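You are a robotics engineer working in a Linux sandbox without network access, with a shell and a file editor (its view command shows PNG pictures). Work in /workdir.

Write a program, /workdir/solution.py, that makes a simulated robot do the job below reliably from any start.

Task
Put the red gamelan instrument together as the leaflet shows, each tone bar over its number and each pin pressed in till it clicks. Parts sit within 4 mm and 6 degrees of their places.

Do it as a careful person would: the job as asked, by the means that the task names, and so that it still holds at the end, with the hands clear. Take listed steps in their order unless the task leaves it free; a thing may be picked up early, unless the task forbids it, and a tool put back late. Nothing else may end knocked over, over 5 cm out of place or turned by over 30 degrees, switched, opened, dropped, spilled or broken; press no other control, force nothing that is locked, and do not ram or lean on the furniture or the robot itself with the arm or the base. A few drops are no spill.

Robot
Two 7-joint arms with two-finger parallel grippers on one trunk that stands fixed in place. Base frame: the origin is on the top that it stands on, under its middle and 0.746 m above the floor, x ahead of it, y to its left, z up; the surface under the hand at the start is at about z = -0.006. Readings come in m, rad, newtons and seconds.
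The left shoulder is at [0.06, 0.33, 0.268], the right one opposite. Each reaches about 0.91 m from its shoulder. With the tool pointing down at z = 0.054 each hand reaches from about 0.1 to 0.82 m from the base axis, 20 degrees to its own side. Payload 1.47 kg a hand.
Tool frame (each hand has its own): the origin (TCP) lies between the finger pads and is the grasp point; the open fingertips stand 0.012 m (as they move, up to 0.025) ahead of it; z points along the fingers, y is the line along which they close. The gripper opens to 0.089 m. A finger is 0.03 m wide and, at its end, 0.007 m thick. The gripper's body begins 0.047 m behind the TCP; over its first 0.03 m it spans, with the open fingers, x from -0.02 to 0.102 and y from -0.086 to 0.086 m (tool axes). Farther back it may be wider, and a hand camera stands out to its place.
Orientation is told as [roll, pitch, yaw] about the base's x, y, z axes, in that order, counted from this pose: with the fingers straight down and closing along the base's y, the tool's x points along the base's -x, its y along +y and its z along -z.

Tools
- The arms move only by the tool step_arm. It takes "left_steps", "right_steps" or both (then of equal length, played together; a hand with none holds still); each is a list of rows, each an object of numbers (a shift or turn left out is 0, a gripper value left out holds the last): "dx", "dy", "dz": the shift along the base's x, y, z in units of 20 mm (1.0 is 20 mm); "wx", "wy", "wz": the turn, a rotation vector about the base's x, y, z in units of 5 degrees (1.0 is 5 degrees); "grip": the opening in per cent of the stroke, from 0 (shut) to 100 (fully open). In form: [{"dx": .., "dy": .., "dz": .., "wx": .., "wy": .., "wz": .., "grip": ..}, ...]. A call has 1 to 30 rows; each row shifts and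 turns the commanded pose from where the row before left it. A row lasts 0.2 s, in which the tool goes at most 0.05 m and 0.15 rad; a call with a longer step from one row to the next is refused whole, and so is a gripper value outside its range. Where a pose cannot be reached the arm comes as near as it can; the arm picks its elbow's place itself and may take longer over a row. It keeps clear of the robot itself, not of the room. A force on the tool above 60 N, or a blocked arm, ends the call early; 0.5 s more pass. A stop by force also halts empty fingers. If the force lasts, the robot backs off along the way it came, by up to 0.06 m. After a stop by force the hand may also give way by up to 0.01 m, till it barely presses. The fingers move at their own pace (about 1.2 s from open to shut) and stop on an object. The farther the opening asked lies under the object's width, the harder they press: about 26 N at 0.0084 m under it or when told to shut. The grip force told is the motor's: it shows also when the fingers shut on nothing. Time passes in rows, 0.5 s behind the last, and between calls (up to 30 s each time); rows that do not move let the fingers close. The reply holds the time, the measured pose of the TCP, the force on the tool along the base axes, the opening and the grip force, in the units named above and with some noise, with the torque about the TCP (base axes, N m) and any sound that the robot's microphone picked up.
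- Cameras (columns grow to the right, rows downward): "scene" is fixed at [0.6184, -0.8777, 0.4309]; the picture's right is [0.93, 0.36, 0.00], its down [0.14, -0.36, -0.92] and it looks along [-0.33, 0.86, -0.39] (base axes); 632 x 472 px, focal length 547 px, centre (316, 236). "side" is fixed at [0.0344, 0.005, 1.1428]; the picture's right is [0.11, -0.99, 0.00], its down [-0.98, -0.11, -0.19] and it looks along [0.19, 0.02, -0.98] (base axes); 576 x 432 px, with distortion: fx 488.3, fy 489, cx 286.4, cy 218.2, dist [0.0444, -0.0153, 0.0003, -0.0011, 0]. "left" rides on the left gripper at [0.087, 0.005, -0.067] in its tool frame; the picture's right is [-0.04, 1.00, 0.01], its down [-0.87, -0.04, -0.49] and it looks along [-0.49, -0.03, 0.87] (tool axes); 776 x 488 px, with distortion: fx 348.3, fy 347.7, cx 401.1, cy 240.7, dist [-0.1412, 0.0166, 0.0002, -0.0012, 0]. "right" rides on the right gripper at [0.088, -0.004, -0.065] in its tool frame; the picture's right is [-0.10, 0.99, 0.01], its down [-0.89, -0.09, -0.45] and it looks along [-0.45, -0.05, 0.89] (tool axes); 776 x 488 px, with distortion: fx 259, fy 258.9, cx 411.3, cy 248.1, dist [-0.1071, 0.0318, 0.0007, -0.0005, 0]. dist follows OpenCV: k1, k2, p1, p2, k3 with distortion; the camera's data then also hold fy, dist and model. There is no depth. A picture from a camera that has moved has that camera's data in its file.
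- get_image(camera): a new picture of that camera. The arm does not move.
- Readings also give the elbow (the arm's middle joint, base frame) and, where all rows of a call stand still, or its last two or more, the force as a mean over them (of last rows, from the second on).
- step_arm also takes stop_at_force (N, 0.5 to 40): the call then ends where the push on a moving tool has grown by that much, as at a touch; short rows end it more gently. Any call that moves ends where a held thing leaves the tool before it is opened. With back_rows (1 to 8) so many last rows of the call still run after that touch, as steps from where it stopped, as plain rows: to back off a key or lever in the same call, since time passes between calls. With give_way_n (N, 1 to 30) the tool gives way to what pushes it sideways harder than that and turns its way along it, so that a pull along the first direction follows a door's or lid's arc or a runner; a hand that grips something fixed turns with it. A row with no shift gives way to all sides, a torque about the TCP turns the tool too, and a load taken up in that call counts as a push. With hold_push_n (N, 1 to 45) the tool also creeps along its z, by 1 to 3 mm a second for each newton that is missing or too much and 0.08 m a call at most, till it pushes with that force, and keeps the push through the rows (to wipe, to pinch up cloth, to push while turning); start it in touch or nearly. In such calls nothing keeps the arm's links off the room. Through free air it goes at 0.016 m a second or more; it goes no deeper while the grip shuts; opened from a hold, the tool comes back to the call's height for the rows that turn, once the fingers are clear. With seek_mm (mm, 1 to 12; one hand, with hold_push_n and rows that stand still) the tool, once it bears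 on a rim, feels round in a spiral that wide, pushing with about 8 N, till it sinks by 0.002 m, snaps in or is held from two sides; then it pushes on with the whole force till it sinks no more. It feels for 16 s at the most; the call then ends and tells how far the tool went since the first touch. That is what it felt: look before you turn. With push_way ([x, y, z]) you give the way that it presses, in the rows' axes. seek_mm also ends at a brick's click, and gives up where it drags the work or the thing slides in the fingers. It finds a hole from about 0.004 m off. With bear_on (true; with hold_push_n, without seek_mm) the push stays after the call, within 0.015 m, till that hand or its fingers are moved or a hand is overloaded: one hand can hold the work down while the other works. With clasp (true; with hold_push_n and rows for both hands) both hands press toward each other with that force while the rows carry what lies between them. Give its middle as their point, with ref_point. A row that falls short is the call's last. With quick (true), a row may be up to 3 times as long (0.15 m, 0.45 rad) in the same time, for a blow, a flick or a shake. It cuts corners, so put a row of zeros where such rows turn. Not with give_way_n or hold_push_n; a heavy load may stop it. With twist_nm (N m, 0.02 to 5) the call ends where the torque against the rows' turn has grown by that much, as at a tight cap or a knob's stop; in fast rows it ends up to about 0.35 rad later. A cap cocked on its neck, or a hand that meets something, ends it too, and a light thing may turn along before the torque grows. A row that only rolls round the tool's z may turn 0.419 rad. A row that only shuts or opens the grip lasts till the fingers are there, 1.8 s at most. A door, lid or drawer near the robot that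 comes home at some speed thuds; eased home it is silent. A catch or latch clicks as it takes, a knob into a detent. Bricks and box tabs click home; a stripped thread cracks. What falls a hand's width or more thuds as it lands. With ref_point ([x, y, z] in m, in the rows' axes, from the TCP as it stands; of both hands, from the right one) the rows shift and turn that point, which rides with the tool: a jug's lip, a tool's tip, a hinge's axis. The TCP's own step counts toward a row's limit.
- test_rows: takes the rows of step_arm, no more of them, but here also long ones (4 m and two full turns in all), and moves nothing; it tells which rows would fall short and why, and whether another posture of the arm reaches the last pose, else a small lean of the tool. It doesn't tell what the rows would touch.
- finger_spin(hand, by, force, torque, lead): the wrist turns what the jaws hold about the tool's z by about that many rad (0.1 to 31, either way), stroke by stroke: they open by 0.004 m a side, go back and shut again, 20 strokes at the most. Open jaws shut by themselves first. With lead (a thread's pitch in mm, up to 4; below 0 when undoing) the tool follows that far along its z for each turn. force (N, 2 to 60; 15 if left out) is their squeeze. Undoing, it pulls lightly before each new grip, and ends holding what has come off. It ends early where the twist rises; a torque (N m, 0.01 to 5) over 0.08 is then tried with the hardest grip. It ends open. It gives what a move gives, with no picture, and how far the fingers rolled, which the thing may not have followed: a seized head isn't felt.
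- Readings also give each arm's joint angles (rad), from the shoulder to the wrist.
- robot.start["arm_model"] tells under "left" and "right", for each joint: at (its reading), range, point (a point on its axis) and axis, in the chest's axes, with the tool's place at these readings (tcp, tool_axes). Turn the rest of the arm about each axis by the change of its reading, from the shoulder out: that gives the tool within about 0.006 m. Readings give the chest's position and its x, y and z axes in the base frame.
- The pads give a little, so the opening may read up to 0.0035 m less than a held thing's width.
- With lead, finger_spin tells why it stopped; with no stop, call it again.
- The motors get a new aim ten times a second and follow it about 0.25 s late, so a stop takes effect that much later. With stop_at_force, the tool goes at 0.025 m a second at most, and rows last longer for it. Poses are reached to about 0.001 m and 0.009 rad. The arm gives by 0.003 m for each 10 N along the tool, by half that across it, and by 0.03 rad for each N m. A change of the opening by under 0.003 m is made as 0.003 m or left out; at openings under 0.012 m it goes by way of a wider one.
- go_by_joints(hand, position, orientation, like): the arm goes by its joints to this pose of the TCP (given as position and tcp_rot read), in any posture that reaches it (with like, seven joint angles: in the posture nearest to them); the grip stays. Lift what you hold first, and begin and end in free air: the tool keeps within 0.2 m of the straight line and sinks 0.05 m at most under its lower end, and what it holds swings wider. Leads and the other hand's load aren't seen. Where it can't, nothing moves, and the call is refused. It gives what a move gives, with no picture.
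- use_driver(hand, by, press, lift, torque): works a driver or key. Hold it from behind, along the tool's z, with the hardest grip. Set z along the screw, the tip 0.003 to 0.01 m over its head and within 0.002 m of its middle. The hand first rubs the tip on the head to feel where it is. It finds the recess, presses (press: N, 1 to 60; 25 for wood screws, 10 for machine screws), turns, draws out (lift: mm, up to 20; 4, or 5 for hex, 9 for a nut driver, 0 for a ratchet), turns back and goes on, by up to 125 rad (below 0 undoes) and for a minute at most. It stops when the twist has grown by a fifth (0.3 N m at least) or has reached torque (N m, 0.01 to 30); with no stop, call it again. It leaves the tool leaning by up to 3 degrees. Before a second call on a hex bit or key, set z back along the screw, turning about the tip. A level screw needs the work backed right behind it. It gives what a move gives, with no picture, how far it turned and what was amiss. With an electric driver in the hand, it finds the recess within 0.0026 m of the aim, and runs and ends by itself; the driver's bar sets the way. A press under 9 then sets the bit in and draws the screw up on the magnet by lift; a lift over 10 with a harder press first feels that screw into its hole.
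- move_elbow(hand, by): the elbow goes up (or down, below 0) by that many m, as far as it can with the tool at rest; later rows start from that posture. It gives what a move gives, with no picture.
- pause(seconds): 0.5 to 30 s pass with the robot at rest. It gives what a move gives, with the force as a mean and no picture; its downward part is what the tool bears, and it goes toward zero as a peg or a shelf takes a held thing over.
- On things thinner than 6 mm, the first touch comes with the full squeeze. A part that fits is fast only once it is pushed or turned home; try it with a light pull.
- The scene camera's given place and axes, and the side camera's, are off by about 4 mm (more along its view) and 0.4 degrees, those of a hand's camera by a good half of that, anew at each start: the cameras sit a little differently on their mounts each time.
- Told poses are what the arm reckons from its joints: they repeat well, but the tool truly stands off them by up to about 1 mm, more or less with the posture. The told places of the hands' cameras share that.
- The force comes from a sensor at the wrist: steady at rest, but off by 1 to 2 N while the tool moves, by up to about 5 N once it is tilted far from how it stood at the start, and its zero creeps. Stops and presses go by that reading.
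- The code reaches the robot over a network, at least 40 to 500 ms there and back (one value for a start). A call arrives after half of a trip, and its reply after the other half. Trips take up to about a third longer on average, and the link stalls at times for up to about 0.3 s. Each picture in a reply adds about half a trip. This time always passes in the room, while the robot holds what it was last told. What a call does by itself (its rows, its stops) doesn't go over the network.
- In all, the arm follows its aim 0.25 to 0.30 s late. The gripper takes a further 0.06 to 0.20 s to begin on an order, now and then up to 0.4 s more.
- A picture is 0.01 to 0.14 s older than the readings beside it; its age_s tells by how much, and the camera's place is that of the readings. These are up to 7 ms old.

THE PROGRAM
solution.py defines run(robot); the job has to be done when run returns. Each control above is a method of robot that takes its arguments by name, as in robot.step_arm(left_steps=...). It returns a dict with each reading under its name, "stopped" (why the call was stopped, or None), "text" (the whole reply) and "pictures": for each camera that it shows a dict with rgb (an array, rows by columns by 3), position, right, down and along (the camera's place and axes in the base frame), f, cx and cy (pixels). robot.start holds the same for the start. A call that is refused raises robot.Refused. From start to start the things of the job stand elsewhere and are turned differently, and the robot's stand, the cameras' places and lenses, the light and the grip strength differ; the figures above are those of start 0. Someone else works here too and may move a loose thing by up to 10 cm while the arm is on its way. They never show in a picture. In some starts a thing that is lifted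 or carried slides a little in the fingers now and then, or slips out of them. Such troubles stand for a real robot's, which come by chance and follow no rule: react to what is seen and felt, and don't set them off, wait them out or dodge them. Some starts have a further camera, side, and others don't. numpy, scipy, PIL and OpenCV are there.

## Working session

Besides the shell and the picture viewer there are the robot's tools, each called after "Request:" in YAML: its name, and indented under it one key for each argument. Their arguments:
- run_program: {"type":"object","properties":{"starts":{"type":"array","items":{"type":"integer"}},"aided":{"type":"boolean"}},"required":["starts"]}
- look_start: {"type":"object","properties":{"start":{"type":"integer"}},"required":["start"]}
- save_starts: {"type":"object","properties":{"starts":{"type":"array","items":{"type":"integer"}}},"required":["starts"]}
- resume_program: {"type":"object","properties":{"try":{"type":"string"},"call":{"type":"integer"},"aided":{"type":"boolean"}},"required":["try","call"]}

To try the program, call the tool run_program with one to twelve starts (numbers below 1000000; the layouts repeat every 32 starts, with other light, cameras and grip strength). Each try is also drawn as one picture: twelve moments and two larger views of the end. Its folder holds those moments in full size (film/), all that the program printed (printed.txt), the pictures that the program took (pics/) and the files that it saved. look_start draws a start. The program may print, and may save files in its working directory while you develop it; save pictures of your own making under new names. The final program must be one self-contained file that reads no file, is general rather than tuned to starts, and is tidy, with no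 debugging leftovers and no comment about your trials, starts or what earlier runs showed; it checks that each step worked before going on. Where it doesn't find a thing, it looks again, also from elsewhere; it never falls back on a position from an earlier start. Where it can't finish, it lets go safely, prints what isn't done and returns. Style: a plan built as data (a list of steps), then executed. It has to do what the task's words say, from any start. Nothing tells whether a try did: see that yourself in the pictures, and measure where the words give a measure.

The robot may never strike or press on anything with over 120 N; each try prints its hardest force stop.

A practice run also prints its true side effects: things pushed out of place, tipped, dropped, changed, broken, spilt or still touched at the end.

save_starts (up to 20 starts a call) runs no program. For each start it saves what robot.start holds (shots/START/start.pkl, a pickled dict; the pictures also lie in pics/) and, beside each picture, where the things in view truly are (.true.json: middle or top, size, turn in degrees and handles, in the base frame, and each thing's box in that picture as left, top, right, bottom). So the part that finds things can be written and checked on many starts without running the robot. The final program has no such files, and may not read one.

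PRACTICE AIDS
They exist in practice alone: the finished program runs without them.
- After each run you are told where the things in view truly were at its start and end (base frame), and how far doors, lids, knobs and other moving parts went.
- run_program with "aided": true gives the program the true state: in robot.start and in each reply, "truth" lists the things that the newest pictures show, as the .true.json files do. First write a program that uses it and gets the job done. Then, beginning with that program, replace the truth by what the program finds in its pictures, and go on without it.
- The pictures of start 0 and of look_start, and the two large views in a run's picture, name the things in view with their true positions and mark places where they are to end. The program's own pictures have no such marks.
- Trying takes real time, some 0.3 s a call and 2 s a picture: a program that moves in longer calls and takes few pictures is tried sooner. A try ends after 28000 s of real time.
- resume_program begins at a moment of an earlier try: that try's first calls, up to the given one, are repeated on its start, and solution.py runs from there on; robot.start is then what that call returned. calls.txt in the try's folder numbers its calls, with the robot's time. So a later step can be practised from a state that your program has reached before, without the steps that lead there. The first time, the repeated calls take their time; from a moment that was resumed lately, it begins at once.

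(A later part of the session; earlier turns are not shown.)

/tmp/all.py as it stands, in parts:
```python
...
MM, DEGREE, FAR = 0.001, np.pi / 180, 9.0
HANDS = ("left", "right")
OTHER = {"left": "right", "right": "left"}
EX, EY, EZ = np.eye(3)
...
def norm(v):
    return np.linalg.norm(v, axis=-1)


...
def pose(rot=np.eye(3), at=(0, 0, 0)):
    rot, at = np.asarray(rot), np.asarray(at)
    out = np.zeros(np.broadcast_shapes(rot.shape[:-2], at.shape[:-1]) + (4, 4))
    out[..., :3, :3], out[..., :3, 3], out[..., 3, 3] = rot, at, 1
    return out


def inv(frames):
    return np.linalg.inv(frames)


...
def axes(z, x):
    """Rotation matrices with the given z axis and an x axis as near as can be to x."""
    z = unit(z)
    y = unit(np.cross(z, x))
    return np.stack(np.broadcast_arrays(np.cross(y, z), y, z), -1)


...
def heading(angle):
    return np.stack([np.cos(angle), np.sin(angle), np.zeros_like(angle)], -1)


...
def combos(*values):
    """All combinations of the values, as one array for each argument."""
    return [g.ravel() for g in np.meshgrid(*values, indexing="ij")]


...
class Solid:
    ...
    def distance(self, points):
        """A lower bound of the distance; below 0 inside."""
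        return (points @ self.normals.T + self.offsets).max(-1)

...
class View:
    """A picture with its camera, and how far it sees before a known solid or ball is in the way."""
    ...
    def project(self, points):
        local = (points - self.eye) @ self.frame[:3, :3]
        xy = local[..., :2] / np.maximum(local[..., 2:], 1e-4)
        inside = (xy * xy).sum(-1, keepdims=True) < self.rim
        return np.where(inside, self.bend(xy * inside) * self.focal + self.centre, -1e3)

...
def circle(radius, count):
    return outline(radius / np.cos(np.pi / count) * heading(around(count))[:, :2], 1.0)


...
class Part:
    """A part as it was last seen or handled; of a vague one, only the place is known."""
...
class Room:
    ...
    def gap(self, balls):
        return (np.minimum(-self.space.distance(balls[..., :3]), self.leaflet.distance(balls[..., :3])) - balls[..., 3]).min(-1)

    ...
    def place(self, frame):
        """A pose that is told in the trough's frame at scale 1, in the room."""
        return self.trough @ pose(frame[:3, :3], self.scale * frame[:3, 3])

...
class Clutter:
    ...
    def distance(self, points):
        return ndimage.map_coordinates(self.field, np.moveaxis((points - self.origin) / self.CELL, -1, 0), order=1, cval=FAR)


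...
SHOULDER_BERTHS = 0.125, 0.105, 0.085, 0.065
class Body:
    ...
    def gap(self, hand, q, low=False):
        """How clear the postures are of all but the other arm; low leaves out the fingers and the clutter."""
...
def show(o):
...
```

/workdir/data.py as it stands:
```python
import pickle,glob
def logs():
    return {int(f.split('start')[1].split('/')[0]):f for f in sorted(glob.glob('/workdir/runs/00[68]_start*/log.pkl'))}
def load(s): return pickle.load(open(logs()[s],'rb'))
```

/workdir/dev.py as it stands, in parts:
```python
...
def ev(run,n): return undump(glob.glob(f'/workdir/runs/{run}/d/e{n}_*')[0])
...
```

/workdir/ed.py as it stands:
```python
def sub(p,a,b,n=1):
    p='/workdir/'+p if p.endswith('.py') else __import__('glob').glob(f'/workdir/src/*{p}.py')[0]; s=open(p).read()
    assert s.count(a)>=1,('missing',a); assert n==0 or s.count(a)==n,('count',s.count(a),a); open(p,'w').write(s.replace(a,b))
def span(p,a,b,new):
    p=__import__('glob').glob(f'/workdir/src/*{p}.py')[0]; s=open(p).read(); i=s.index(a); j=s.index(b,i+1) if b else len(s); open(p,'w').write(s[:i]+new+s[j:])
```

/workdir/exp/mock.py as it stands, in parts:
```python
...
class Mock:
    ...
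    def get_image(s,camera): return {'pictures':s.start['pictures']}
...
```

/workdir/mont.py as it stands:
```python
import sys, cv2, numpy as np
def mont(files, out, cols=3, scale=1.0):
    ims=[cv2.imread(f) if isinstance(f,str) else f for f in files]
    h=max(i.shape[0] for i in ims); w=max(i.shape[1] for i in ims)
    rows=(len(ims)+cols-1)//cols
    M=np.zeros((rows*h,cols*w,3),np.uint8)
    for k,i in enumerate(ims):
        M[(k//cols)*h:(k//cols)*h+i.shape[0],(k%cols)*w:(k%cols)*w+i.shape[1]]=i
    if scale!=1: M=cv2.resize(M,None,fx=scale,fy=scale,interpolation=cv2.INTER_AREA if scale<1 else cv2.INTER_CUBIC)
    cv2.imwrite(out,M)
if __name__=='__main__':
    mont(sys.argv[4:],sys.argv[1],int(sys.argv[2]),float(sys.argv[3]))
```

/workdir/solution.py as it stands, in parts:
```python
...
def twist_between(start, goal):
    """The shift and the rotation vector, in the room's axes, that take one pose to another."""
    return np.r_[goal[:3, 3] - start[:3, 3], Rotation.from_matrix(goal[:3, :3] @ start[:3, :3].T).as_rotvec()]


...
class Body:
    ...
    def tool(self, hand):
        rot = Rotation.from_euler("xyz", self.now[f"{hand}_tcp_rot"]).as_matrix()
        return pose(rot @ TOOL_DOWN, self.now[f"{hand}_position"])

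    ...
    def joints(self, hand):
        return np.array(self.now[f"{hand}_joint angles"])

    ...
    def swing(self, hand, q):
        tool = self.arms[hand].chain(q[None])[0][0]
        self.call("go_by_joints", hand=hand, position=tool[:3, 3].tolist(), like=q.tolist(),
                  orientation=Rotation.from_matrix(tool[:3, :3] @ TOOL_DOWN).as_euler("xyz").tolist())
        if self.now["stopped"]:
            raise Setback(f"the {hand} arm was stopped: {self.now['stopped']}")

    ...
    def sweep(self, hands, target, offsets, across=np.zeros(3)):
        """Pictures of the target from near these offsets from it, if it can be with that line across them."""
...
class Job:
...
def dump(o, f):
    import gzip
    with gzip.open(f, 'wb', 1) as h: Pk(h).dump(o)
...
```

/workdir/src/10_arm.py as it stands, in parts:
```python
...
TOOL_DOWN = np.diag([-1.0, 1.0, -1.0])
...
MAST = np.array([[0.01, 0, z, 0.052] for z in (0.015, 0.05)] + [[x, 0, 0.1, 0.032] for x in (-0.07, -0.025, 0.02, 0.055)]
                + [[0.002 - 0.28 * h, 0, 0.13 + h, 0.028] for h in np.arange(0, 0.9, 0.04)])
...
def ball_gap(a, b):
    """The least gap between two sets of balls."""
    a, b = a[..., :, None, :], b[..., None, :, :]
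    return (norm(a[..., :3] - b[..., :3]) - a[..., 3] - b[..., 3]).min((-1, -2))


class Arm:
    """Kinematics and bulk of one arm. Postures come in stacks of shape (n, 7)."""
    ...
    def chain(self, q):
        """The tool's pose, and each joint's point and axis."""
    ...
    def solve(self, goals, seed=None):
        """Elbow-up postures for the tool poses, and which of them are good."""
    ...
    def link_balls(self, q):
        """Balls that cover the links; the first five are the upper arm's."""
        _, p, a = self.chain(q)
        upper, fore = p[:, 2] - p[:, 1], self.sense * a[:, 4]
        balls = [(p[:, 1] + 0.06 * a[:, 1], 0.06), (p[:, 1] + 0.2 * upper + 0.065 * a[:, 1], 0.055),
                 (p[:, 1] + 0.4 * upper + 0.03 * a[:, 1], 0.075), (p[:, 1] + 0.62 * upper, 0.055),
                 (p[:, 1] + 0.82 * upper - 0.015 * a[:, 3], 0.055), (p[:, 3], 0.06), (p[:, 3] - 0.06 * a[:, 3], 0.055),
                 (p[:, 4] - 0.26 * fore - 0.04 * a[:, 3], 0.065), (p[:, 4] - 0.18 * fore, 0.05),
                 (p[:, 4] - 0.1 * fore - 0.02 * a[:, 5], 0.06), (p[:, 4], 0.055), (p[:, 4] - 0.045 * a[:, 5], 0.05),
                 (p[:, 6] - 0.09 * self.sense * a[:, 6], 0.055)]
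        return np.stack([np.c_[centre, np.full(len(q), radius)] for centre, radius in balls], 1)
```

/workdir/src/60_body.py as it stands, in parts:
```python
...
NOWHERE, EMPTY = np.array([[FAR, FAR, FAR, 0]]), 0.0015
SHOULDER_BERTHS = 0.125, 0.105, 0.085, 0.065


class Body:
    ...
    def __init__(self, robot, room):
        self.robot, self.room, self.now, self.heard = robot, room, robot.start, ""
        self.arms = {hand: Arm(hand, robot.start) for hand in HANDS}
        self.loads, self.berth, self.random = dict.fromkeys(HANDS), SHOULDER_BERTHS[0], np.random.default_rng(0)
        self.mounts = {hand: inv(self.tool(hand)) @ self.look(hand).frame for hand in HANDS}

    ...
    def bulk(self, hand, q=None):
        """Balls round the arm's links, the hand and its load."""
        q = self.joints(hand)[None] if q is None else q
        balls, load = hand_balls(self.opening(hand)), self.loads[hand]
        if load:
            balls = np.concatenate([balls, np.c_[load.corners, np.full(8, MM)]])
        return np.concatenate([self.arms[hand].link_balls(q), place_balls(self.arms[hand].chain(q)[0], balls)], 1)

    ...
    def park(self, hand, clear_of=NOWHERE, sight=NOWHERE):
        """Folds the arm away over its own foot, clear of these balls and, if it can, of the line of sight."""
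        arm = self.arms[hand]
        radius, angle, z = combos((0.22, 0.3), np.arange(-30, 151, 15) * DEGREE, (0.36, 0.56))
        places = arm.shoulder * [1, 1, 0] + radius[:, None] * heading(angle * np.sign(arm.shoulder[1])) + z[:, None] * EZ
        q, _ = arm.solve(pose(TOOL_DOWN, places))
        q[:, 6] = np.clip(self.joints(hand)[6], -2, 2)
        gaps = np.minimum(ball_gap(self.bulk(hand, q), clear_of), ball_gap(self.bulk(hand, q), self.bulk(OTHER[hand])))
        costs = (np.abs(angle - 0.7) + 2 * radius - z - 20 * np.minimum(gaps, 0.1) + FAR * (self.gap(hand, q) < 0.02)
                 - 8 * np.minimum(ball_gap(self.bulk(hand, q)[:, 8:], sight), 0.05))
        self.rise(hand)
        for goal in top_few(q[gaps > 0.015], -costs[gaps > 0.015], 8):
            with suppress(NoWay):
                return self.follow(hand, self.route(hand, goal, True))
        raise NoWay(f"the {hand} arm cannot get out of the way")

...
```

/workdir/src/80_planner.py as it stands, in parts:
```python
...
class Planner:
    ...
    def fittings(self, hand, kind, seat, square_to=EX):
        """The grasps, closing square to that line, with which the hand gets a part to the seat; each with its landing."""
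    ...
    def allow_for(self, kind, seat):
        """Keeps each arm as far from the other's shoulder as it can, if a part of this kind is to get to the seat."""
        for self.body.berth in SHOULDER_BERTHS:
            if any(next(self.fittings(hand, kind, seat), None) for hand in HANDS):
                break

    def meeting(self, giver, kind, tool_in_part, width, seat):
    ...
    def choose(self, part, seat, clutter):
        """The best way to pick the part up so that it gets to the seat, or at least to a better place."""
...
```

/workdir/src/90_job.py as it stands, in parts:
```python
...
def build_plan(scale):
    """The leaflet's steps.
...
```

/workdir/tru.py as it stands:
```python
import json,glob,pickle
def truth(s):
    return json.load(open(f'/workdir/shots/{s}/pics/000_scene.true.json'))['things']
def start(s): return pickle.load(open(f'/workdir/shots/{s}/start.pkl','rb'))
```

```bash
cd /workdir && cat > /tmp/a.py <<'EOF'
from dev import *
c=ev('030_start115',148); job=c['job']; B=job.body; R=job.room; P=job.planner; B.berth=0.065
step=build_plan(R.scale)[-1]; kind=step.kind; seat=R.place(step.seat)
t=time.time(); way=P.choose(*c['args']); print(show(way),time.time()-t, way.postures, way.grasp['tool'])
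hand='left'; seen=set()
for g,goal in P.fittings(hand,kind,seat):
    key=round(g['tool'][1,0])
    if key in seen: continue
    seen.add(key)
    print(hand,g['tool'][:3,3],g['tool'][:3,0],show(goal),goal.postures[-1])
    B.loads[hand]=Part(kind,inv(g['tool']))
    balls=B.bulk(hand,np.linspace(goal.postures[:-1],goal.postures[1:],12).reshape(-1,7)).reshape(-1,4); B.loads[hand]=None
    arm=B.arms[OTHER[hand]]; print('column gap',ball_gap(balls,arm.column))
    ang=np.arange(-90,171,15)*DEGREE; print(ang/DEGREE)
    for r in (0.22,0.3,0.42):
      for z in (0.36,0.56):
        q,_=arm.solve(pose(TOOL_DOWN,arm.shoulder*[1,1,0]+r*heading(ang*np.sign(arm.shoulder[1]))+z*EZ))
        print('  ',r,z,(ball_gap(B.bulk(OTHER[hand],q),balls)*1e3).round().astype(int),(B.gap(OTHER[hand],q)>0.02)*1,q[0,1].round(2))
EOF
./py /tmp/a.py
```

```text
Way(0.8 left use 0 c 0.0 w 12 o 24) 0.7430515289306641 [[ 0.348  0.058  0.     2.177  0.036  0.85  -0.455]
 [ 0.351  0.231  0.     2.262  0.048  0.591 -0.468]
 [ 0.356  0.36   0.     2.261  0.059  0.463 -0.477]] [[ 0.     1.     0.     0.   ]
 [ 1.     0.     0.     0.013]
 [ 0.     0.    -1.     0.018]
 [ 0.     0.     0.     1.   ]]
left [-0.006  0.013  0.017] [0. 1. 0.] Goal(0.4 lean 0) [ 1.39   0.594  0.     1.78   0.     0.767 -0.214]
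column gap 0.01946061377967325
[-90. -75. -60. -45. -30. -15.   0.  15.  30.  45.  60.  75.  90. 105. 120. 135. 150. 165.]
   0.22 0.36 [ -56  -90  -70  -46  -44  -31  -11  -24  -33  -35  -38  -49  -56  -79  -98 -100  -83  -47] [1 1 1 1 1 1 1 1 1 1 1 1 1 1 1 1 1 1] -0.87
   0.22 0.56 [ 18   3  27  34  19   4 -11 -24 -33 -35 -39 -42 -49 -56 -55 -57 -52 -36] [1 1 1 1 1 1 1 1 1 1 1 1 1 1 1 1 1 1] -0.5
   0.3 0.36 [-77 -76 -70 -22   1   4 -11 -24 -33 -35 -39 -44 -52 -62 -64 -72 -65 -44] [0 1 1 1 1 1 1 1 1 1 1 1 1 1 1 1 1 1] -0.6
   0.3 0.56 [-26 -22  39  34  19   4 -11 -24 -33 -35 -38 -37 -43 -39 -31 -23 -15  -9] [1 1 1 1 1 1 1 1 1 1 1 1 1 1 1 1 1 1] -0.28
   0.42 0.36 [-77 -25   5  34  19   4 -11 -24 -33 -35 -37 -37 -43 -39 -27 -13  -4   4] [1 1 1 1 1 1 1 1 1 1 1 1 1 1 1 1 1 1] -0.19
   0.42 0.56 [-62   5   0  -9 -18 -25 -29 -30 -36 -37 -33 -37 -43 -39 -27 -13   2  18] [1 1 1 1 1 1 1 1 1 1 1 1 1 1 1 1 1 1] 0.2
left [-0.006  0.013  0.017] [ 0. -1.  0.] Goal(2.3 lean 0) [1.39  0.594 0.    1.78  0.    0.767 2.928]
column gap 0.026071451647052497
[-90. -75. -60. -45. -30. -15.   0.  15.  30.  45.  60.  75.  90. 105. 120. 135. 150. 165.]
   0.22 0.36 [ -56  -90  -70  -46  -44  -31   -8  -22  -31  -35  -38  -49  -56  -79  -98 -100  -83  -47] [1 1 1 1 1 1 1 1 1 1 1 1 1 1 1 1 1 1] -0.87
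   0.22 0.56 [ 18   3  27  34  20   6  -8 -22 -31 -35 -39 -42 -49 -56 -55 -57 -52 -36] [1 1 1 1 1 1 1 1 1 1 1 1 1 1 1 1 1 1] -0.5
   0.3 0.36 [-77 -76 -70 -22   1   6  -8 -22 -31 -35 -39 -44 -52 -62 -64 -72 -65 -44] [0 1 1 1 1 1 1 1 1 1 1 1 1 1 1 1 1 1] -0.6
   0.3 0.56 [-26 -22  39  34  20   6  -8 -22 -31 -35 -38 -35 -36 -35 -31 -23 -15  -9] [1 1 1 1 1 1 1 1 1 1 1 1 1 1 1 1 1 1] -0.28
   0.42 0.36 [-77 -25   5  34  20   6  -8 -22 -31 -35 -37 -32 -30 -27 -21 -13  -4   4] [1 1 1 1 1 1 1 1 1 1 1 1 1 1 1 1 1 1] -0.19
   0.42 0.56 [-62   5   0  -9 -18 -25 -29 -30 -36 -37 -33 -31 -22  -8   7  23  38  43] [1 1 1 1 1 1 1 1 1 1 1 1 1 1 1 1 1 1] 0.2
```

```bash
cd /workdir && cat > /tmp/e.py <<'EOF'
from ed import *
sub('body','''SHOULDER_BERTHS = 0.125, 0.105, 0.085, 0.065
''','''WIDE_BERTH, NARROW_BERTH = 0.125, 0.065
''')
sub('body','SHOULDER_BERTHS[0]','WIDE_BERTH')
sub('body','np.arange(-30, 151, 15)','np.arange(-60, 151, 15)')
sub('planner','''        """Keeps each arm as far from the other's shoulder as it can, if a part of this kind is to get to the seat."""
        for self.body.berth in SHOULDER_BERTHS:
            if any(next(self.fittings(hand, kind, seat), None) for hand in HANDS):
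                break
''','''        """Each arm gives the other's shoulder a wide berth, unless neither would then get to the seat."""
        self.body.berth = WIDE_BERTH
        if not any(next(self.fittings(hand, kind, seat), None) for hand in HANDS):
            self.body.berth = NARROW_BERTH
''')
EOF
PYTHONPATH=. python3 /tmp/e.py; sed -n '960,965p' runs/030_start115/calls.txt | cut -c1-700; sed -n '846,849p' runs/030_start115/calls.txt | cut -c1-200; awk -F'[][ ]' '$2>=844 && $2<=849' runs/030_start115/log.txt | cut -c1-160
```

```text
960 1976.3 s get_image
961 1978.2 s step_arm
962 1978.5 s get_image
963 1981.7 s step_arm
964 1984.0 s go_by_joints
965 1984.3 s get_image
846 1704.2 s get_image
847 1711.2 s go_by_joints
848 1711.5 s get_image
849 1713.2 s step_arm
[844 1701s]    . r st [ 98.9   5.8 -38.3] p [ 297.9 -493.6  242.6] F [-1.3  0.6 -1.5] w 47.2
[846 1704s]    . r st [118.8  -9.2 -27.7] p [ 417.4 -503.4  214.8] F [-1.8  0.5 -0.8] w 47.2
[847 1704s] trough_drift  0 -> [ 0.2 -0.3 -0.   0.   0.   0. ] (0.0s)
[847 1704s] follow_trough   -> [ 0. -0.  0.  0.  0.  0.] (0.0s)
[847 1704s] trough_drift   -> [ 0.2 -0.3 -0.   0.   0.   0. ] (0.0s)
[847 1704s] seen_near   -> [-0.7  0.   0.   0.  -0.3  0. ] (0.3s)
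[847 1704s] sits e141 fit the right scroll -> True (0.3s)
[847 1704s] >> carry_out e142 lay the mallet in its cradles
[848 1711s]    . r go  p [ 462.  -629.4  196.6] F [-1.   1.3 -1.3] w 47.2
```

```bash
cd /workdir && cat src/*.py > solution.py && cat >> solution.py <<'EOF'

def run(robot):
    job=Job(robot); B=job.body; h='left'
    def rep(t): print(t,B.now['time'],B.tool(h)[:3,3].round(3),B.joints(h),B.now['left_elbow'],B.now['stopped'])
    q0=np.array([0.93,-0.08,0,2.39,-0.42,1.40,2.71])
    end=pose(Rotation.from_euler('xyz',[-0.103,-0.089,-1.593]).as_matrix()@TOOL_DOWN,[0.330,0.3063,0.2088])
    for n in (8,2):
        B.swing(h,q0); rep('start'); T0=B.tool(h); tw=twist_between(T0,end)
        for k in range(n):
            B.step(h,tw/n,0.15); rep(k)
            if B.now['stopped']: print(B.now['text']); break
        for cam in ('scene','side'): cv2.imwrite(f'{cam}{n}.png',robot.get_image(camera=cam)['pictures'][cam]['rgb'][...,::-1])
EOF
```

```text
(no output)
```

Request:
run_program:
  starts: [115]
  aided: true

```text
start 115: the program ran to its end; ended at 23 s after 17 calls; force stops 0; side effects: none; picture: runs/031_start115/film.png
truly, at the start (base frame, m): saron trough middle [0.241, -0.234, 0.027], turned -92.0 degrees; tone bar middle [0.057, -0.588, 0.014], turned -36.0 degrees; tone bar middle [0.155, 0.213, 0.015], turned 171.0 degrees; tone bar middle [0.204, -0.628, 0.014], turned 172.0 degrees; tone bar middle [0.219, 0.179, 0.015], turned -16.0 degrees; tone bar middle [0.129, -0.621, 0.014], turned -16.0 degrees; tone bar middle [0.308, 0.155, 0.015], turned 172.0 degrees; tone bar middle [-0.017, -0.58, 0.014], turned 141.0 degrees; end scroll middle [0.533, 0.05, 0.009], turned -24.0 degrees; end scroll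 middle [0.396, -0.436, 0.041], turned 110.0 degrees; wooden mallet middle [0.465, -0.63, 0.003], turned -85.0 degrees; bar pin middle [0.371, -0.125, -0.002], turned -3.0 degrees; bar pin middle [0.444, 0.193, -0.002], turned 39.0 degrees; bar pin middle [0.448, -0.185, -0.002], turned 87.0 degrees; bar pin middle [0.077, -0.184, -0.002], turned -158.0 degrees; bar pin middle [0.316, -0.509, -0.002], turned -33.0 degrees
truly, at the end (base frame, m): saron trough middle [0.241, -0.234, 0.027], turned -92.0 degrees; tone bar middle [0.057, -0.588, 0.014], turned -36.0 degrees; tone bar middle [0.155, 0.213, 0.015], turned 171.0 degrees; tone bar middle [0.204, -0.628, 0.014], turned 172.0 degrees; tone bar middle [0.219, 0.179, 0.015], turned -16.0 degrees; tone bar middle [0.129, -0.621, 0.014], turned -16.0 degrees; tone bar middle [0.308, 0.155, 0.015], turned 172.0 degrees; tone bar middle [-0.017, -0.58, 0.014], turned 141.0 degrees; end scroll middle [0.533, 0.05, 0.009], turned -24.0 degrees; end scroll middle [0.396, -0.436, 0.041], turned 110.0 degrees; wooden mallet middle [0.465, -0.63, 0.003], turned -85.0 degrees; bar pin middle [0.371, -0.125, -0.002], turned -3.0 degrees; bar pin middle [0.444, 0.193, -0.002], turned 39.0 degrees; bar pin middle [0.448, -0.185, -0.002], turned 87.0 degrees; bar pin middle [0.077, -0.184, -0.002], turned -158.0 degrees; bar pin middle [0.316, -0.509, -0.002], turned -33.0 degrees
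 in row 1 (left hand): the arm was blocked; the commanded pose is now the measured one
time: 15.9
left_position: [0.3251, 0.2794, 0.1992]
left_tcp_rot: [-0.075, 0.054, -1.594]
left_contact_force: [0.1, 0.2, 0.0]
left_moment: [-0.03, 0.01, 0.01]
left_gripper_width: 0.0888
left_gripper_force: 0.0
left_joint angles: [0.641, -0.658, -0.375, 2.646, -0.269, 1.222, 2.005]
left_elbow: [-0.0412, 0.429, 0.5301]
right_position: [0.2063, -0.7027, 0.2818]
right_tcp_rot: [0.0, 0.0, 0.0]
right_contact_force: [0.1, -0.3, 0.0]
right_moment: [0.06, 0.0, 0.01]
right_gripper_width: 0.0888
right_gripper_force: 0.1
right_joint angles: [-1.182, -0.262, -0.014, 2.157, -0.003, 1.246, 1.948]
right_elbow: [0.05, -0.3069, 0.5652]
left joints allow a turn about the tool's z of: [6.109, -1.92]
the left forearm leant on something, up to 40 N
chest position: [0.0001, 0.0001, 0.268]
chest axes: [[1.0, 0.0, 0.0], [0.0, 1.0, 0.0], [0.0, 0.0, 1.0]]
hardest press of base, trunk or arm so far: 40 N
stops so far: 1
stopped in row 1 (left hand): the arm was blocked; the commanded pose is now the measured one
start 18.5 [0.302 0.162 0.156] [ 0.89  -0.075  0.044  2.386 -0.417  1.403  2.707] [0.077, 0.3049, 0.564] None
0 20.1 [0.315 0.235 0.183] [ 0.75  -0.511 -0.194  2.627 -0.339  1.229  2.302] [-0.0051, 0.4051, 0.5491] None
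1 22.5 [0.325 0.284 0.199] [ 0.627 -0.66  -0.393  2.642 -0.255  1.227  1.965] [-0.0432, 0.4289, 0.5289] stopped in row 4 (left hand): the arm was blocked; the commanded pose is now the measured one
time: 22.5
left_position: [0.3248, 0.2841, 0.1993]
left_tcp_rot: [-0.087, 0.031, -1.599]
left_contact_force: [0.0, -0.1, 0.0]
left_moment: [0.01, -0.01, 0.0]
left_gripper_width: 0.0888
left_gripper_force: 0.0
left_joint angles: [0.627, -0.66, -0.393, 2.642, -0.255, 1.227, 1.965]
left_elbow: [-0.0432, 0.4289, 0.5289]
right_position: [0.2063, -0.7028, 0.282]
right_tcp_rot: [0.0, 0.0, 0.0]
right_contact_force: [0.0, 0.0, 0.3]
right_moment: [0.0, -0.02, 0.0]
right_gripper_width: 0.0888
right_gripper_force: 0.2
right_joint angles: [-1.182, -0.26, -0.014, 2.155, -0.003, 1.246, 1.948]
right_elbow: [0.05, -0.3069, 0.5652]
left joints allow a turn about the tool's z of: [6.109, -2.618]
the left forearm leant on something, up to 66 N
chest position: [0.0001, 0.0001, 0.268]
chest axes: [[1.0, 0.0, 0.0], [0.0, 1.0, 0.0], [0.0, 0.0, 1.0]]
hardest press of base, trunk or arm so far: 63 N
stops so far: 2
stopped in row 4 (left hand): the arm was blocked; the commanded pose is now the measured one
```

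```bash
cd /workdir && head -9 runs/031_start115/printed.txt | cut -c1-200; python3 -c "
import cv2,numpy as np
a=cv2.imread('runs/031_start115/side2.png'); b=cv2.imread('runs/031_start115/scene2.png')
cv2.imwrite('v/a.png',np.hstack([cv2.resize(a,(629,472)),b]))"
```

```text
start 8.0 [0.302 0.163 0.157] [ 0.803 -0.08   0.124  2.391 -0.414  1.396  2.7  ] [0.0748, 0.305, 0.564] None
0 9.0 [0.306 0.18  0.163] [ 0.864 -0.201 -0.014  2.468 -0.398  1.337  2.62 ] [0.0562, 0.3361, 0.566] None
1 10.0 [0.309 0.198 0.169] [ 0.831 -0.305 -0.065  2.532 -0.382  1.29   2.522] [0.0369, 0.3599, 0.5631] None
2 11.0 [0.313 0.216 0.176] [ 0.796 -0.414 -0.129  2.587 -0.36   1.251  2.417] [0.0161, 0.385, 0.557] None
3 12.0 [0.316 0.234 0.182] [ 0.761 -0.506 -0.201  2.623 -0.344  1.229  2.311] [-0.0029, 0.404, 0.5491] None
4 13.0 [0.319 0.252 0.189] [ 0.73  -0.585 -0.281  2.646 -0.321  1.22   2.194] [-0.0189, 0.4199, 0.54] None
5 14.0 [0.323 0.27  0.195] [ 0.721 -0.651 -0.386  2.651 -0.319  1.225  2.098] [-0.0308, 0.436, 0.5309] None
6 15.9 [0.325 0.279 0.199] [ 0.641 -0.658 -0.375  2.646 -0.269  1.222  2.005] [-0.0412, 0.429, 0.5301] stopped in row 1 (left hand): the arm was blocked; the commanded pose is now the measured one
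time: 15.9
```

View /workdir/v/a.png

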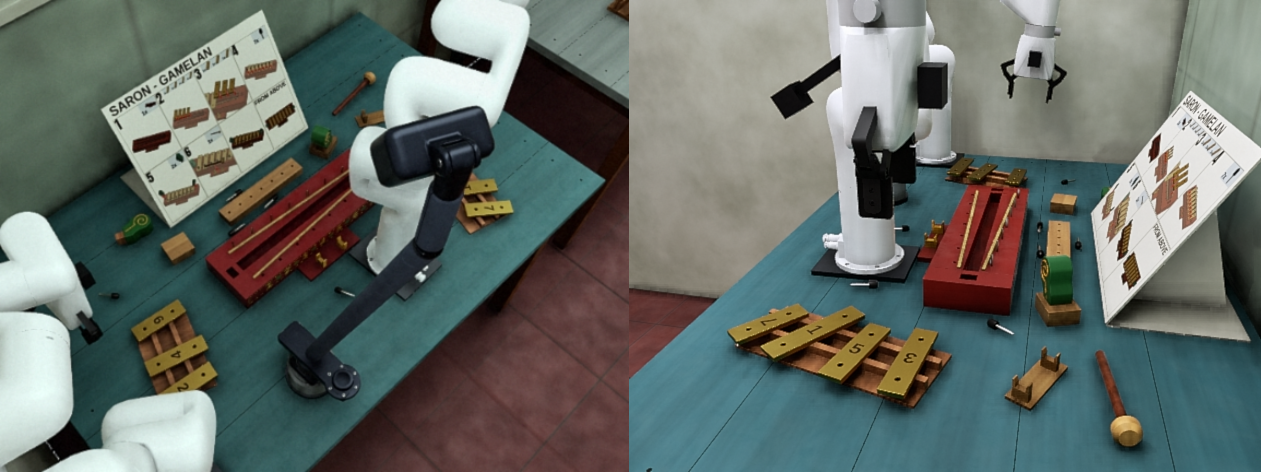

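```bash
cd /workdir && cat src/*.py > solution.py && cat >> solution.py <<'EOF'

def run(robot):
    import pickle
    job=Job(robot); B=job.body; h='left'
    B.swing(h,np.array([0.93,-0.08,0,2.39,-0.42,1.40,2.71]))
    for k,off in enumerate([(0.45,-0.6,0.0),(0.3,-0.7,-0.1)]):
        try: B.sweep(['right'],np.array([0.0,0.5,0.5]),[off])
        except Setback as e: print(e); continue
        p=robot.get_image(camera='right')['pictures']['right']; pickle.dump(p,open(f'p{k}.pkl','wb')); cv2.imwrite(f'p{k}.png',p['rgb'][...,::-1])
EOF
```

```text
(no output)
```

Request:
run_program:
  starts: [115]
  aided: true

```text
start 115: the program ran to its end; ended at 21 s after 12 calls; force stops 0; side effects: none; picture: runs/032_start115/film.png
truly, at the start (base frame, m): saron trough middle [0.241, -0.234, 0.027], turned -92.0 degrees; tone bar middle [0.057, -0.588, 0.014], turned -36.0 degrees; tone bar middle [0.155, 0.213, 0.015], turned 171.0 degrees; tone bar middle [0.204, -0.628, 0.014], turned 172.0 degrees; tone bar middle [0.219, 0.179, 0.015], turned -16.0 degrees; tone bar middle [0.129, -0.621, 0.014], turned -16.0 degrees; tone bar middle [0.308, 0.155, 0.015], turned 172.0 degrees; tone bar middle [-0.017, -0.58, 0.014], turned 141.0 degrees; end scroll middle [0.533, 0.05, 0.009], turned -24.0 degrees; end scroll middle [0.396, -0.436, 0.041], turned 110.0 degrees; wooden mallet middle [0.465, -0.63, 0.003], turned -85.0 degrees; bar pin middle [0.371, -0.125, -0.002], turned -3.0 degrees; bar pin middle [0.444, 0.193, -0.002], turned 39.0 degrees; bar pin middle [0.448, -0.185, -0.002], turned 87.0 degrees; bar pin middle [0.077, -0.184, -0.002], turned -158.0 degrees; bar pin middle [0.316, -0.509, -0.002], turned -33.0 degrees
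truly, at the end (base frame, m): saron trough middle [0.241, -0.234, 0.027], turned -92.0 degrees; tone bar middle [0.057, -0.588, 0.014], turned -36.0 degrees; tone bar middle [0.155, 0.213, 0.015], turned 171.0 degrees; tone bar middle [0.204, -0.628, 0.014], turned 172.0 degrees; tone bar middle [0.219, 0.179, 0.015], turned -16.0 degrees; tone bar middle [0.129, -0.621, 0.014], turned -16.0 degrees; tone bar middle [0.308, 0.155, 0.015], turned 172.0 degrees; tone bar middle [-0.017, -0.58, 0.014], turned 141.0 degrees; end scroll middle [0.533, 0.05, 0.009], turned -24.0 degrees; end scroll middle [0.396, -0.436, 0.041], turned 110.0 degrees; wooden mallet middle [0.465, -0.63, 0.003], turned -85.0 degrees; bar pin middle [0.371, -0.125, -0.002], turned -3.0 degrees; bar pin middle [0.444, 0.193, -0.002], turned 39.0 degrees; bar pin middle [0.448, -0.185, -0.002], turned 87.0 degrees; bar pin middle [0.077, -0.184, -0.002], turned -158.0 degrees; bar pin middle [0.316, -0.509, -0.002], turned -33.0 degrees
```

```bash
cd /workdir && python3 -c "
import cv2,numpy as np
a=cv2.imread('runs/032_start115/p0.png'); b=cv2.imread('runs/032_start115/p1.png')
cv2.imwrite('v/a.png',np.hstack([a,b]))"
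```

```text
(no output)
```

View /workdir/v/a.png

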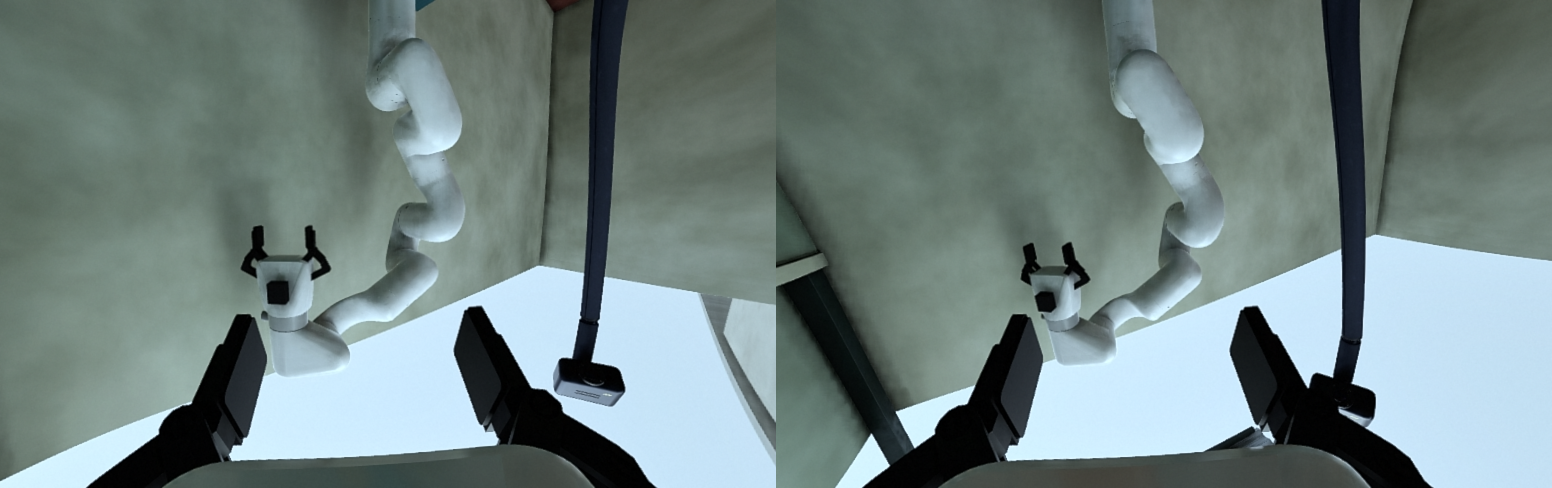

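```bash
cd /workdir && cat runs/032_start115/calls.txt; cat > /tmp/a.py <<'EOF'
from dev import *
c=ev('030_start115',167); job=c['job']; B=job.body; A=B.arms['left']
ims=[]
# posture of the parked left arm: fit by trying the park options
p=pickle.load(open('runs/032_start115/p0.pkl','rb')); V=View('right',p,[],MAST[:1])
radius, angle, z = combos((0.22, 0.3), np.arange(-60, 151, 15) * DEGREE, (0.36, 0.56))
places = A.shoulder * [1, 1, 0] + radius[:, None] * heading(angle) + z[:, None] * EZ
k=norm(V.project(places)-[284,232]).argmin(); print(radius[k],angle[k]/DEGREE,z[k],V.project(places[k]))
q,_=A.solve(pose(TOOL_DOWN,places[k:k+1])); print(q)
for n in (0,1):
    p=pickle.load(open(f'runs/032_start115/p{n}.pkl','rb')); V=View('right',p,[],MAST[:1])
    im=cv2.resize(np.ascontiguousarray(p['rgb'][...,::-1]),None,fx=2,fy=2,interpolation=cv2.INTER_CUBIC)
    for i,b in enumerate(A.link_balls(q)[0]):
        u=(V.project(b[:3])*2).astype(int); cv2.circle(im,tuple(u),int(2*V.focal[0]*b[3]/norm(b[:3]-V.eye)),(0,0,255),1); cv2.putText(im,str(i),tuple(u),0,0.4,(255,0,0))
    ims.append(im[:850,450:1100])
cv2.imwrite('v/a.png',np.hstack(ims))
print(A.axes,A.sense,B.arms['right'].sense)
EOF
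./py /tmp/a.py
```

```text
1 0.3 s get_image
2 0.8 s get_image
3 8.1 s go_by_joints
4 9.4 s step_arm
5 11.9 s go_by_joints
6 14.4 s go_by_joints
7 17.0 s go_by_joints
8 17.3 s get_image
9 17.8 s get_image
10 20.2 s go_by_joints
11 20.5 s get_image
12 21.0 s get_image
0.22 14.999999999999998 0.56 [281.643 232.057]
[[-0.262 -0.504  0.     1.477  0.     2.169  2.88 ]]
[[ 0.     0.    -1.   ]
 [ 0.735  0.679  0.   ]
 [ 0.134 -0.145 -0.98 ]
 [ 0.468  0.881 -0.066]
 [-0.821  0.462  0.335]
 [ 0.49   0.872 -0.   ]
 [-0.     0.001  1.   ]] -1.0 1.0
```

View /workdir/v/a.png

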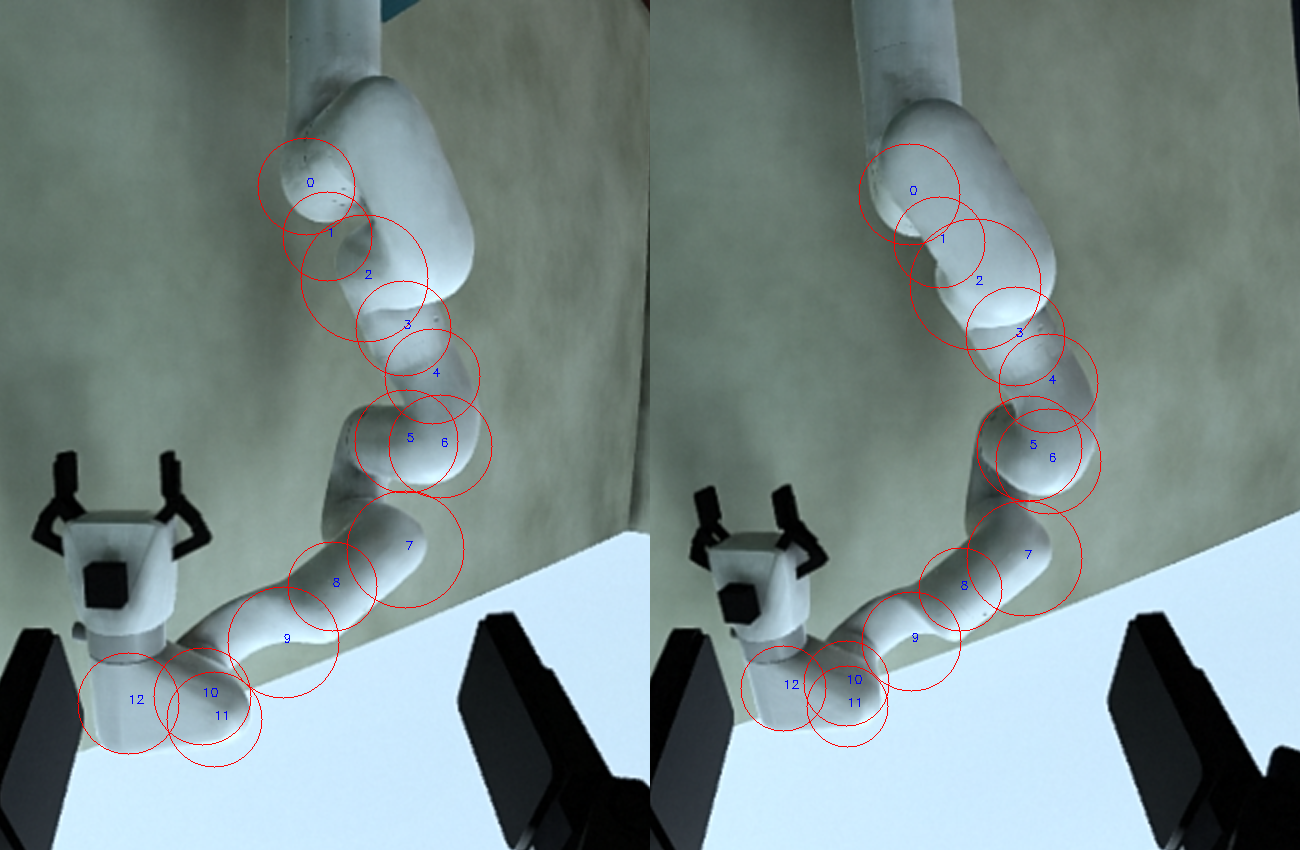

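```bash
cd /workdir && cat > /tmp/e.py <<'EOF'
from ed import *
span('arm','''        """Balls that cover the links; the first''','''        return np.stack([np.c_[centre''','''        """Balls that cover the links; the first five are the upper arm's. The two arms are mirror images."""
        _, p, a = self.chain(q)
        a = self.sense * a
        upper, fore = p[:, 2] - p[:, 1], a[:, 4]
        balls = [(p[:, 1] + 0.06 * a[:, 1], 0.06), (p[:, 1] + 0.2 * upper + 0.065 * a[:, 1], 0.055),
                 (p[:, 1] + 0.4 * upper + 0.03 * a[:, 1], 0.075), (p[:, 1] + 0.62 * upper, 0.055),
                 (p[:, 1] + 0.82 * upper - 0.015 * a[:, 3], 0.055), (p[:, 3], 0.06), (p[:, 3] - 0.06 * a[:, 3], 0.055),
                 (p[:, 4] - 0.26 * fore - 0.04 * a[:, 3], 0.065), (p[:, 4] - 0.18 * fore, 0.05),
                 (p[:, 4] - 0.1 * fore - 0.02 * a[:, 5], 0.06), (p[:, 4], 0.055), (p[:, 4] - 0.045 * a[:, 5], 0.05),
                 (p[:, 6] - 0.09 * a[:, 6], 0.055)]
''')
EOF
PYTHONPATH=. python3 /tmp/e.py; tail -18 src/10_arm.py; cat > /tmp/a.py <<'EOF'
from dev import *
import tru
def over(cam,p,sets,f=1.0):
    V=View(cam,p,[],MAST[:1]); im=cv2.resize(np.ascontiguousarray(p['rgb'][...,::-1]),None,fx=f,fy=f)
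    for L in sets:
        for i,b in enumerate(L):
            if (b[:3]-V.eye)@V.frame[:3,2]<0.1: continue
            u=(V.project(b[:3])*f).astype(int); cv2.circle(im,tuple(u),int(f*V.focal[0]*b[3]/((b[:3]-V.eye)@V.frame[:3,2])),(0,0,255),1)
    return im
c=ev('030_start115',167); job=c['job']; B=job.body; A=B.arms['left']; R=job.room
q=np.array([[-0.262,-0.504,0,1.477,0,2.169,2.88]])
ims=[over('right',pickle.load(open(f'runs/032_start115/p0.pkl','rb')),[A.link_balls(q)[0]])[:432,100:676]]
for s in range(32):
    st=tru.start(s)
    if 'side' in st['pictures'] and len(ims)<6:
        ims.append(cv2.resize(over('side',st['pictures']['side'],[Arm(h,st).link_balls(np.array([st[h+'_joint angles']]))[0] for h in HANDS]),(576,432)))
cv2.imwrite('v/a.png',np.vstack([np.hstack(ims[:3]),np.hstack(ims[3:])]))
for q in ([0.785, -0.644, -0.279, 2.7, -0.386, 1.222, 1.78],[0.548, -0.682, -0.459, 2.63, -0.19, 1.236, 1.808],[ 0.721,-0.651,-0.386,2.651,-0.319,1.225,2.098],[0.641,-0.658,-0.375,2.646,-0.269,1.222,2.005],[0.73,-0.585,-0.281,2.646,-0.321,1.22,2.194]):
    L=A.link_balls(np.array([q]))[0]; print((-R.space.distance(L[:,:3])-L[:,3]))
EOF
./py /tmp/a.py
```

```text
    def outreach(self, q):
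        """How far the wrist stands out from the first joint's axis; near that axis, a pose leaves the posture open."""
        return np.sum((self.chain(q)[1][:, 4] - self.shoulder) * heading(self.sense * q[:, 0]), 1)

    def link_balls(self, q):
        """Balls that cover the links; the first five are the upper arm's. The two arms are mirror images."""
        _, p, a = self.chain(q)
        a = self.sense * a
        upper, fore = p[:, 2] - p[:, 1], a[:, 4]
        balls = [(p[:, 1] + 0.06 * a[:, 1], 0.06), (p[:, 1] + 0.2 * upper + 0.065 * a[:, 1], 0.055),
                 (p[:, 1] + 0.4 * upper + 0.03 * a[:, 1], 0.075), (p[:, 1] + 0.62 * upper, 0.055),
                 (p[:, 1] + 0.82 * upper - 0.015 * a[:, 3], 0.055), (p[:, 3], 0.06), (p[:, 3] - 0.06 * a[:, 3], 0.055),
                 (p[:, 4] - 0.26 * fore - 0.04 * a[:, 3], 0.065), (p[:, 4] - 0.18 * fore, 0.05),
                 (p[:, 4] - 0.1 * fore - 0.02 * a[:, 5], 0.06), (p[:, 4], 0.055), (p[:, 4] - 0.045 * a[:, 5], 0.05),
                 (p[:, 6] - 0.09 * a[:, 6], 0.055)]
        return np.stack([np.c_[centre, np.full(len(q), radius)] for centre, radius in balls], 1)


[ 0.155  0.14   0.071  0.042  0.005  0.009 -0.038  0.02   0.11   0.126  0.197  0.168  0.242]
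[ 0.164  0.155  0.086  0.06   0.028  0.019 -0.033 -0.019  0.054  0.045  0.094  0.055  0.112]
[ 0.158  0.144  0.075  0.047  0.011  0.008 -0.041 -0.     0.085  0.091  0.156  0.122  0.192]
[ 0.161  0.15   0.08   0.053  0.019  0.016 -0.035 -0.001  0.08   0.081  0.14   0.104  0.171]
[ 0.158  0.146  0.078  0.052  0.018  0.024 -0.024  0.028  0.115  0.125  0.192  0.16   0.232]
```

View /workdir/v/a.png

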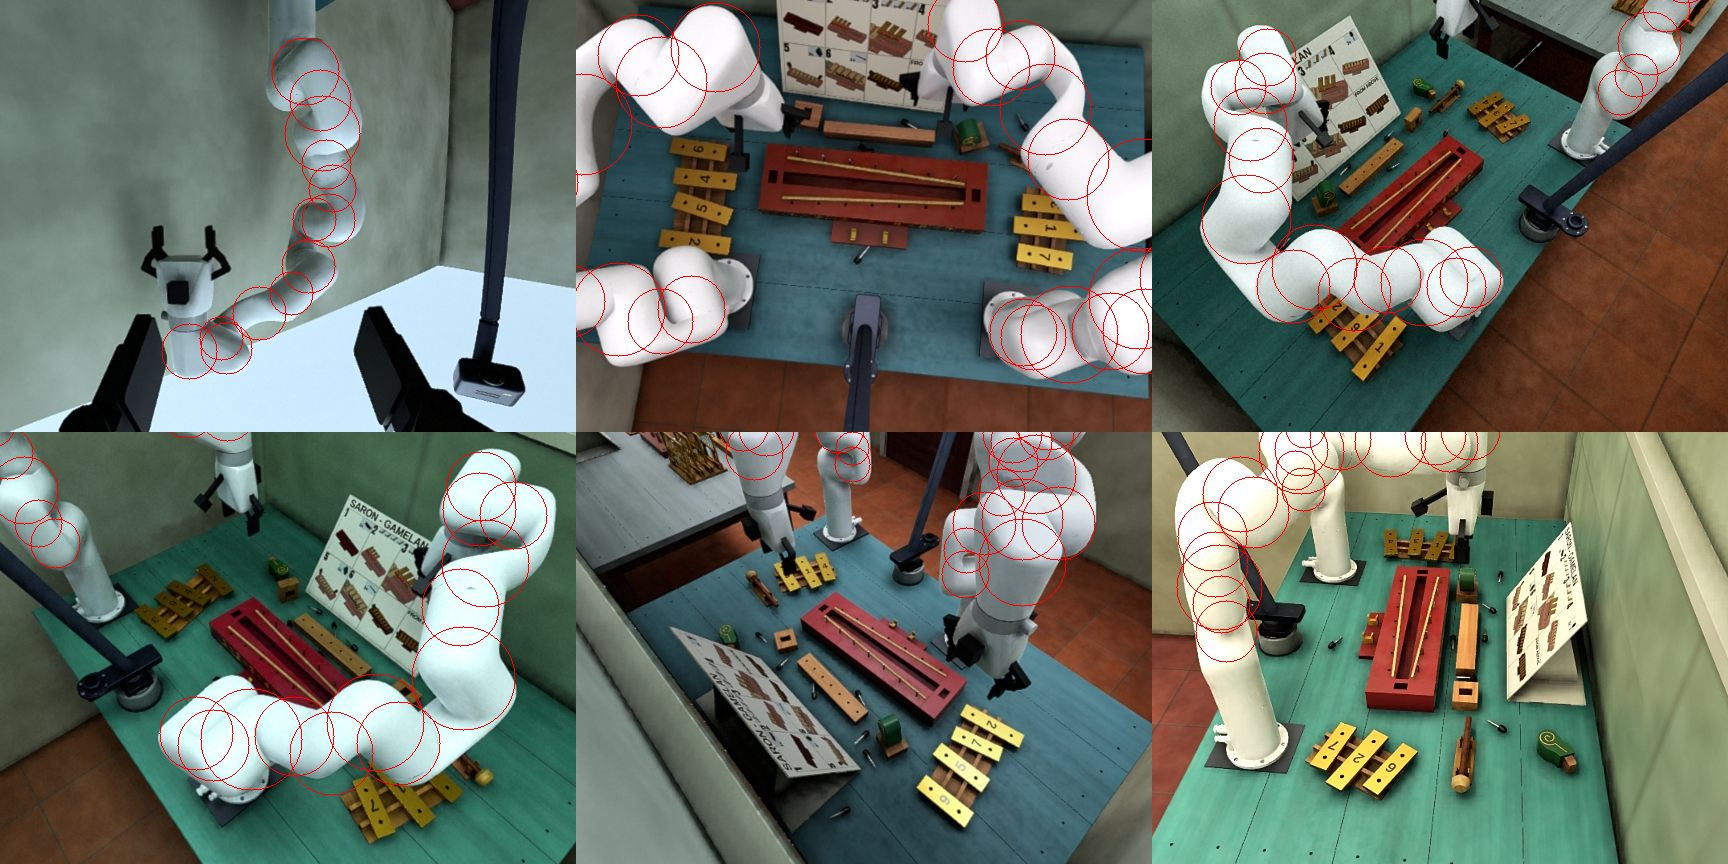

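```bash
cd /workdir && cat > exp/balls.py <<'EOF'
from dev import *
import tru
def over(cam,p,sets,f=1.5):
    V=View(cam,p,[],MAST[:1]); im=cv2.resize(np.ascontiguousarray(p['rgb'][...,::-1]),None,fx=f,fy=f)
    for L in sets:
        for i,b in enumerate(L):
            if (b[:3]-V.eye)@V.frame[:3,2]<0.15: continue
            ring=b[:3]+circle(b[3],24)@axes(b[:3]-V.eye,EZ).T
            u=(V.project(b[:3])*f).astype(int); P=(V.project(ring)*f).astype(np.int32)
            if np.abs(P-u).max()<400: cv2.polylines(im,[P],True,(0,0,255)); cv2.putText(im,str(i),tuple(u),0,0.5,(255,0,0))
    return im
ims=[]
S=[s for s in range(32) if 'side' in tru.start(s)['pictures']]
for s in [S[int(k)] for k in sys.argv[1:]]:
    st=tru.start(s)
    ims.append(cv2.resize(over('side',st['pictures']['side'],[Arm(h,st).link_balls(np.array([st[h+'_joint angles']]))[0] for h in HANDS]),(800,600)))
cv2.imwrite('v/a.png',np.vstack([np.hstack(ims[:2]),np.hstack(ims[2:])]))
EOF
./py exp/balls.py 0 1 2 5
```

```text
Traceback (most recent call last):
  File "/workdir/exp/balls.py", line 16, in <module>
    ims.append(cv2.resize(over('side',st['pictures']['side'],[Arm(h,st).link_balls(np.array([st[h+'_joint angles']]))[0] for h in HANDS]),(800,600)))
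                          ~~~~^^^^^^^^^^^^^^^^^^^^^^^^^^^^^^^^^^^^^^^^^^^^^^^^^^^^^^^^^^^^^^^^^^^^^^^^^^^^^^^^^^^^^^^^^^^^^^^^^^^^^^^^^^^
  File "/workdir/exp/balls.py", line 10, in over
    if np.abs(P-u).max()<400: cv2.polylines(im,[P],True,(0,0,255)); cv2.putText(im,str(i),tuple(u),0,0.5,(255,0,0))
                              ~~~~~~~~~~~~~^^^^^^^^^^^^^^^^^^^^^^^
cv2.error: OpenCV(4.12.0) /io/opencv/modules/imgproc/src/drawing.cpp:2458: error: (-215:Assertion failed) p.checkVector(2, CV_32S) >= 0 in function 'polylines'
```

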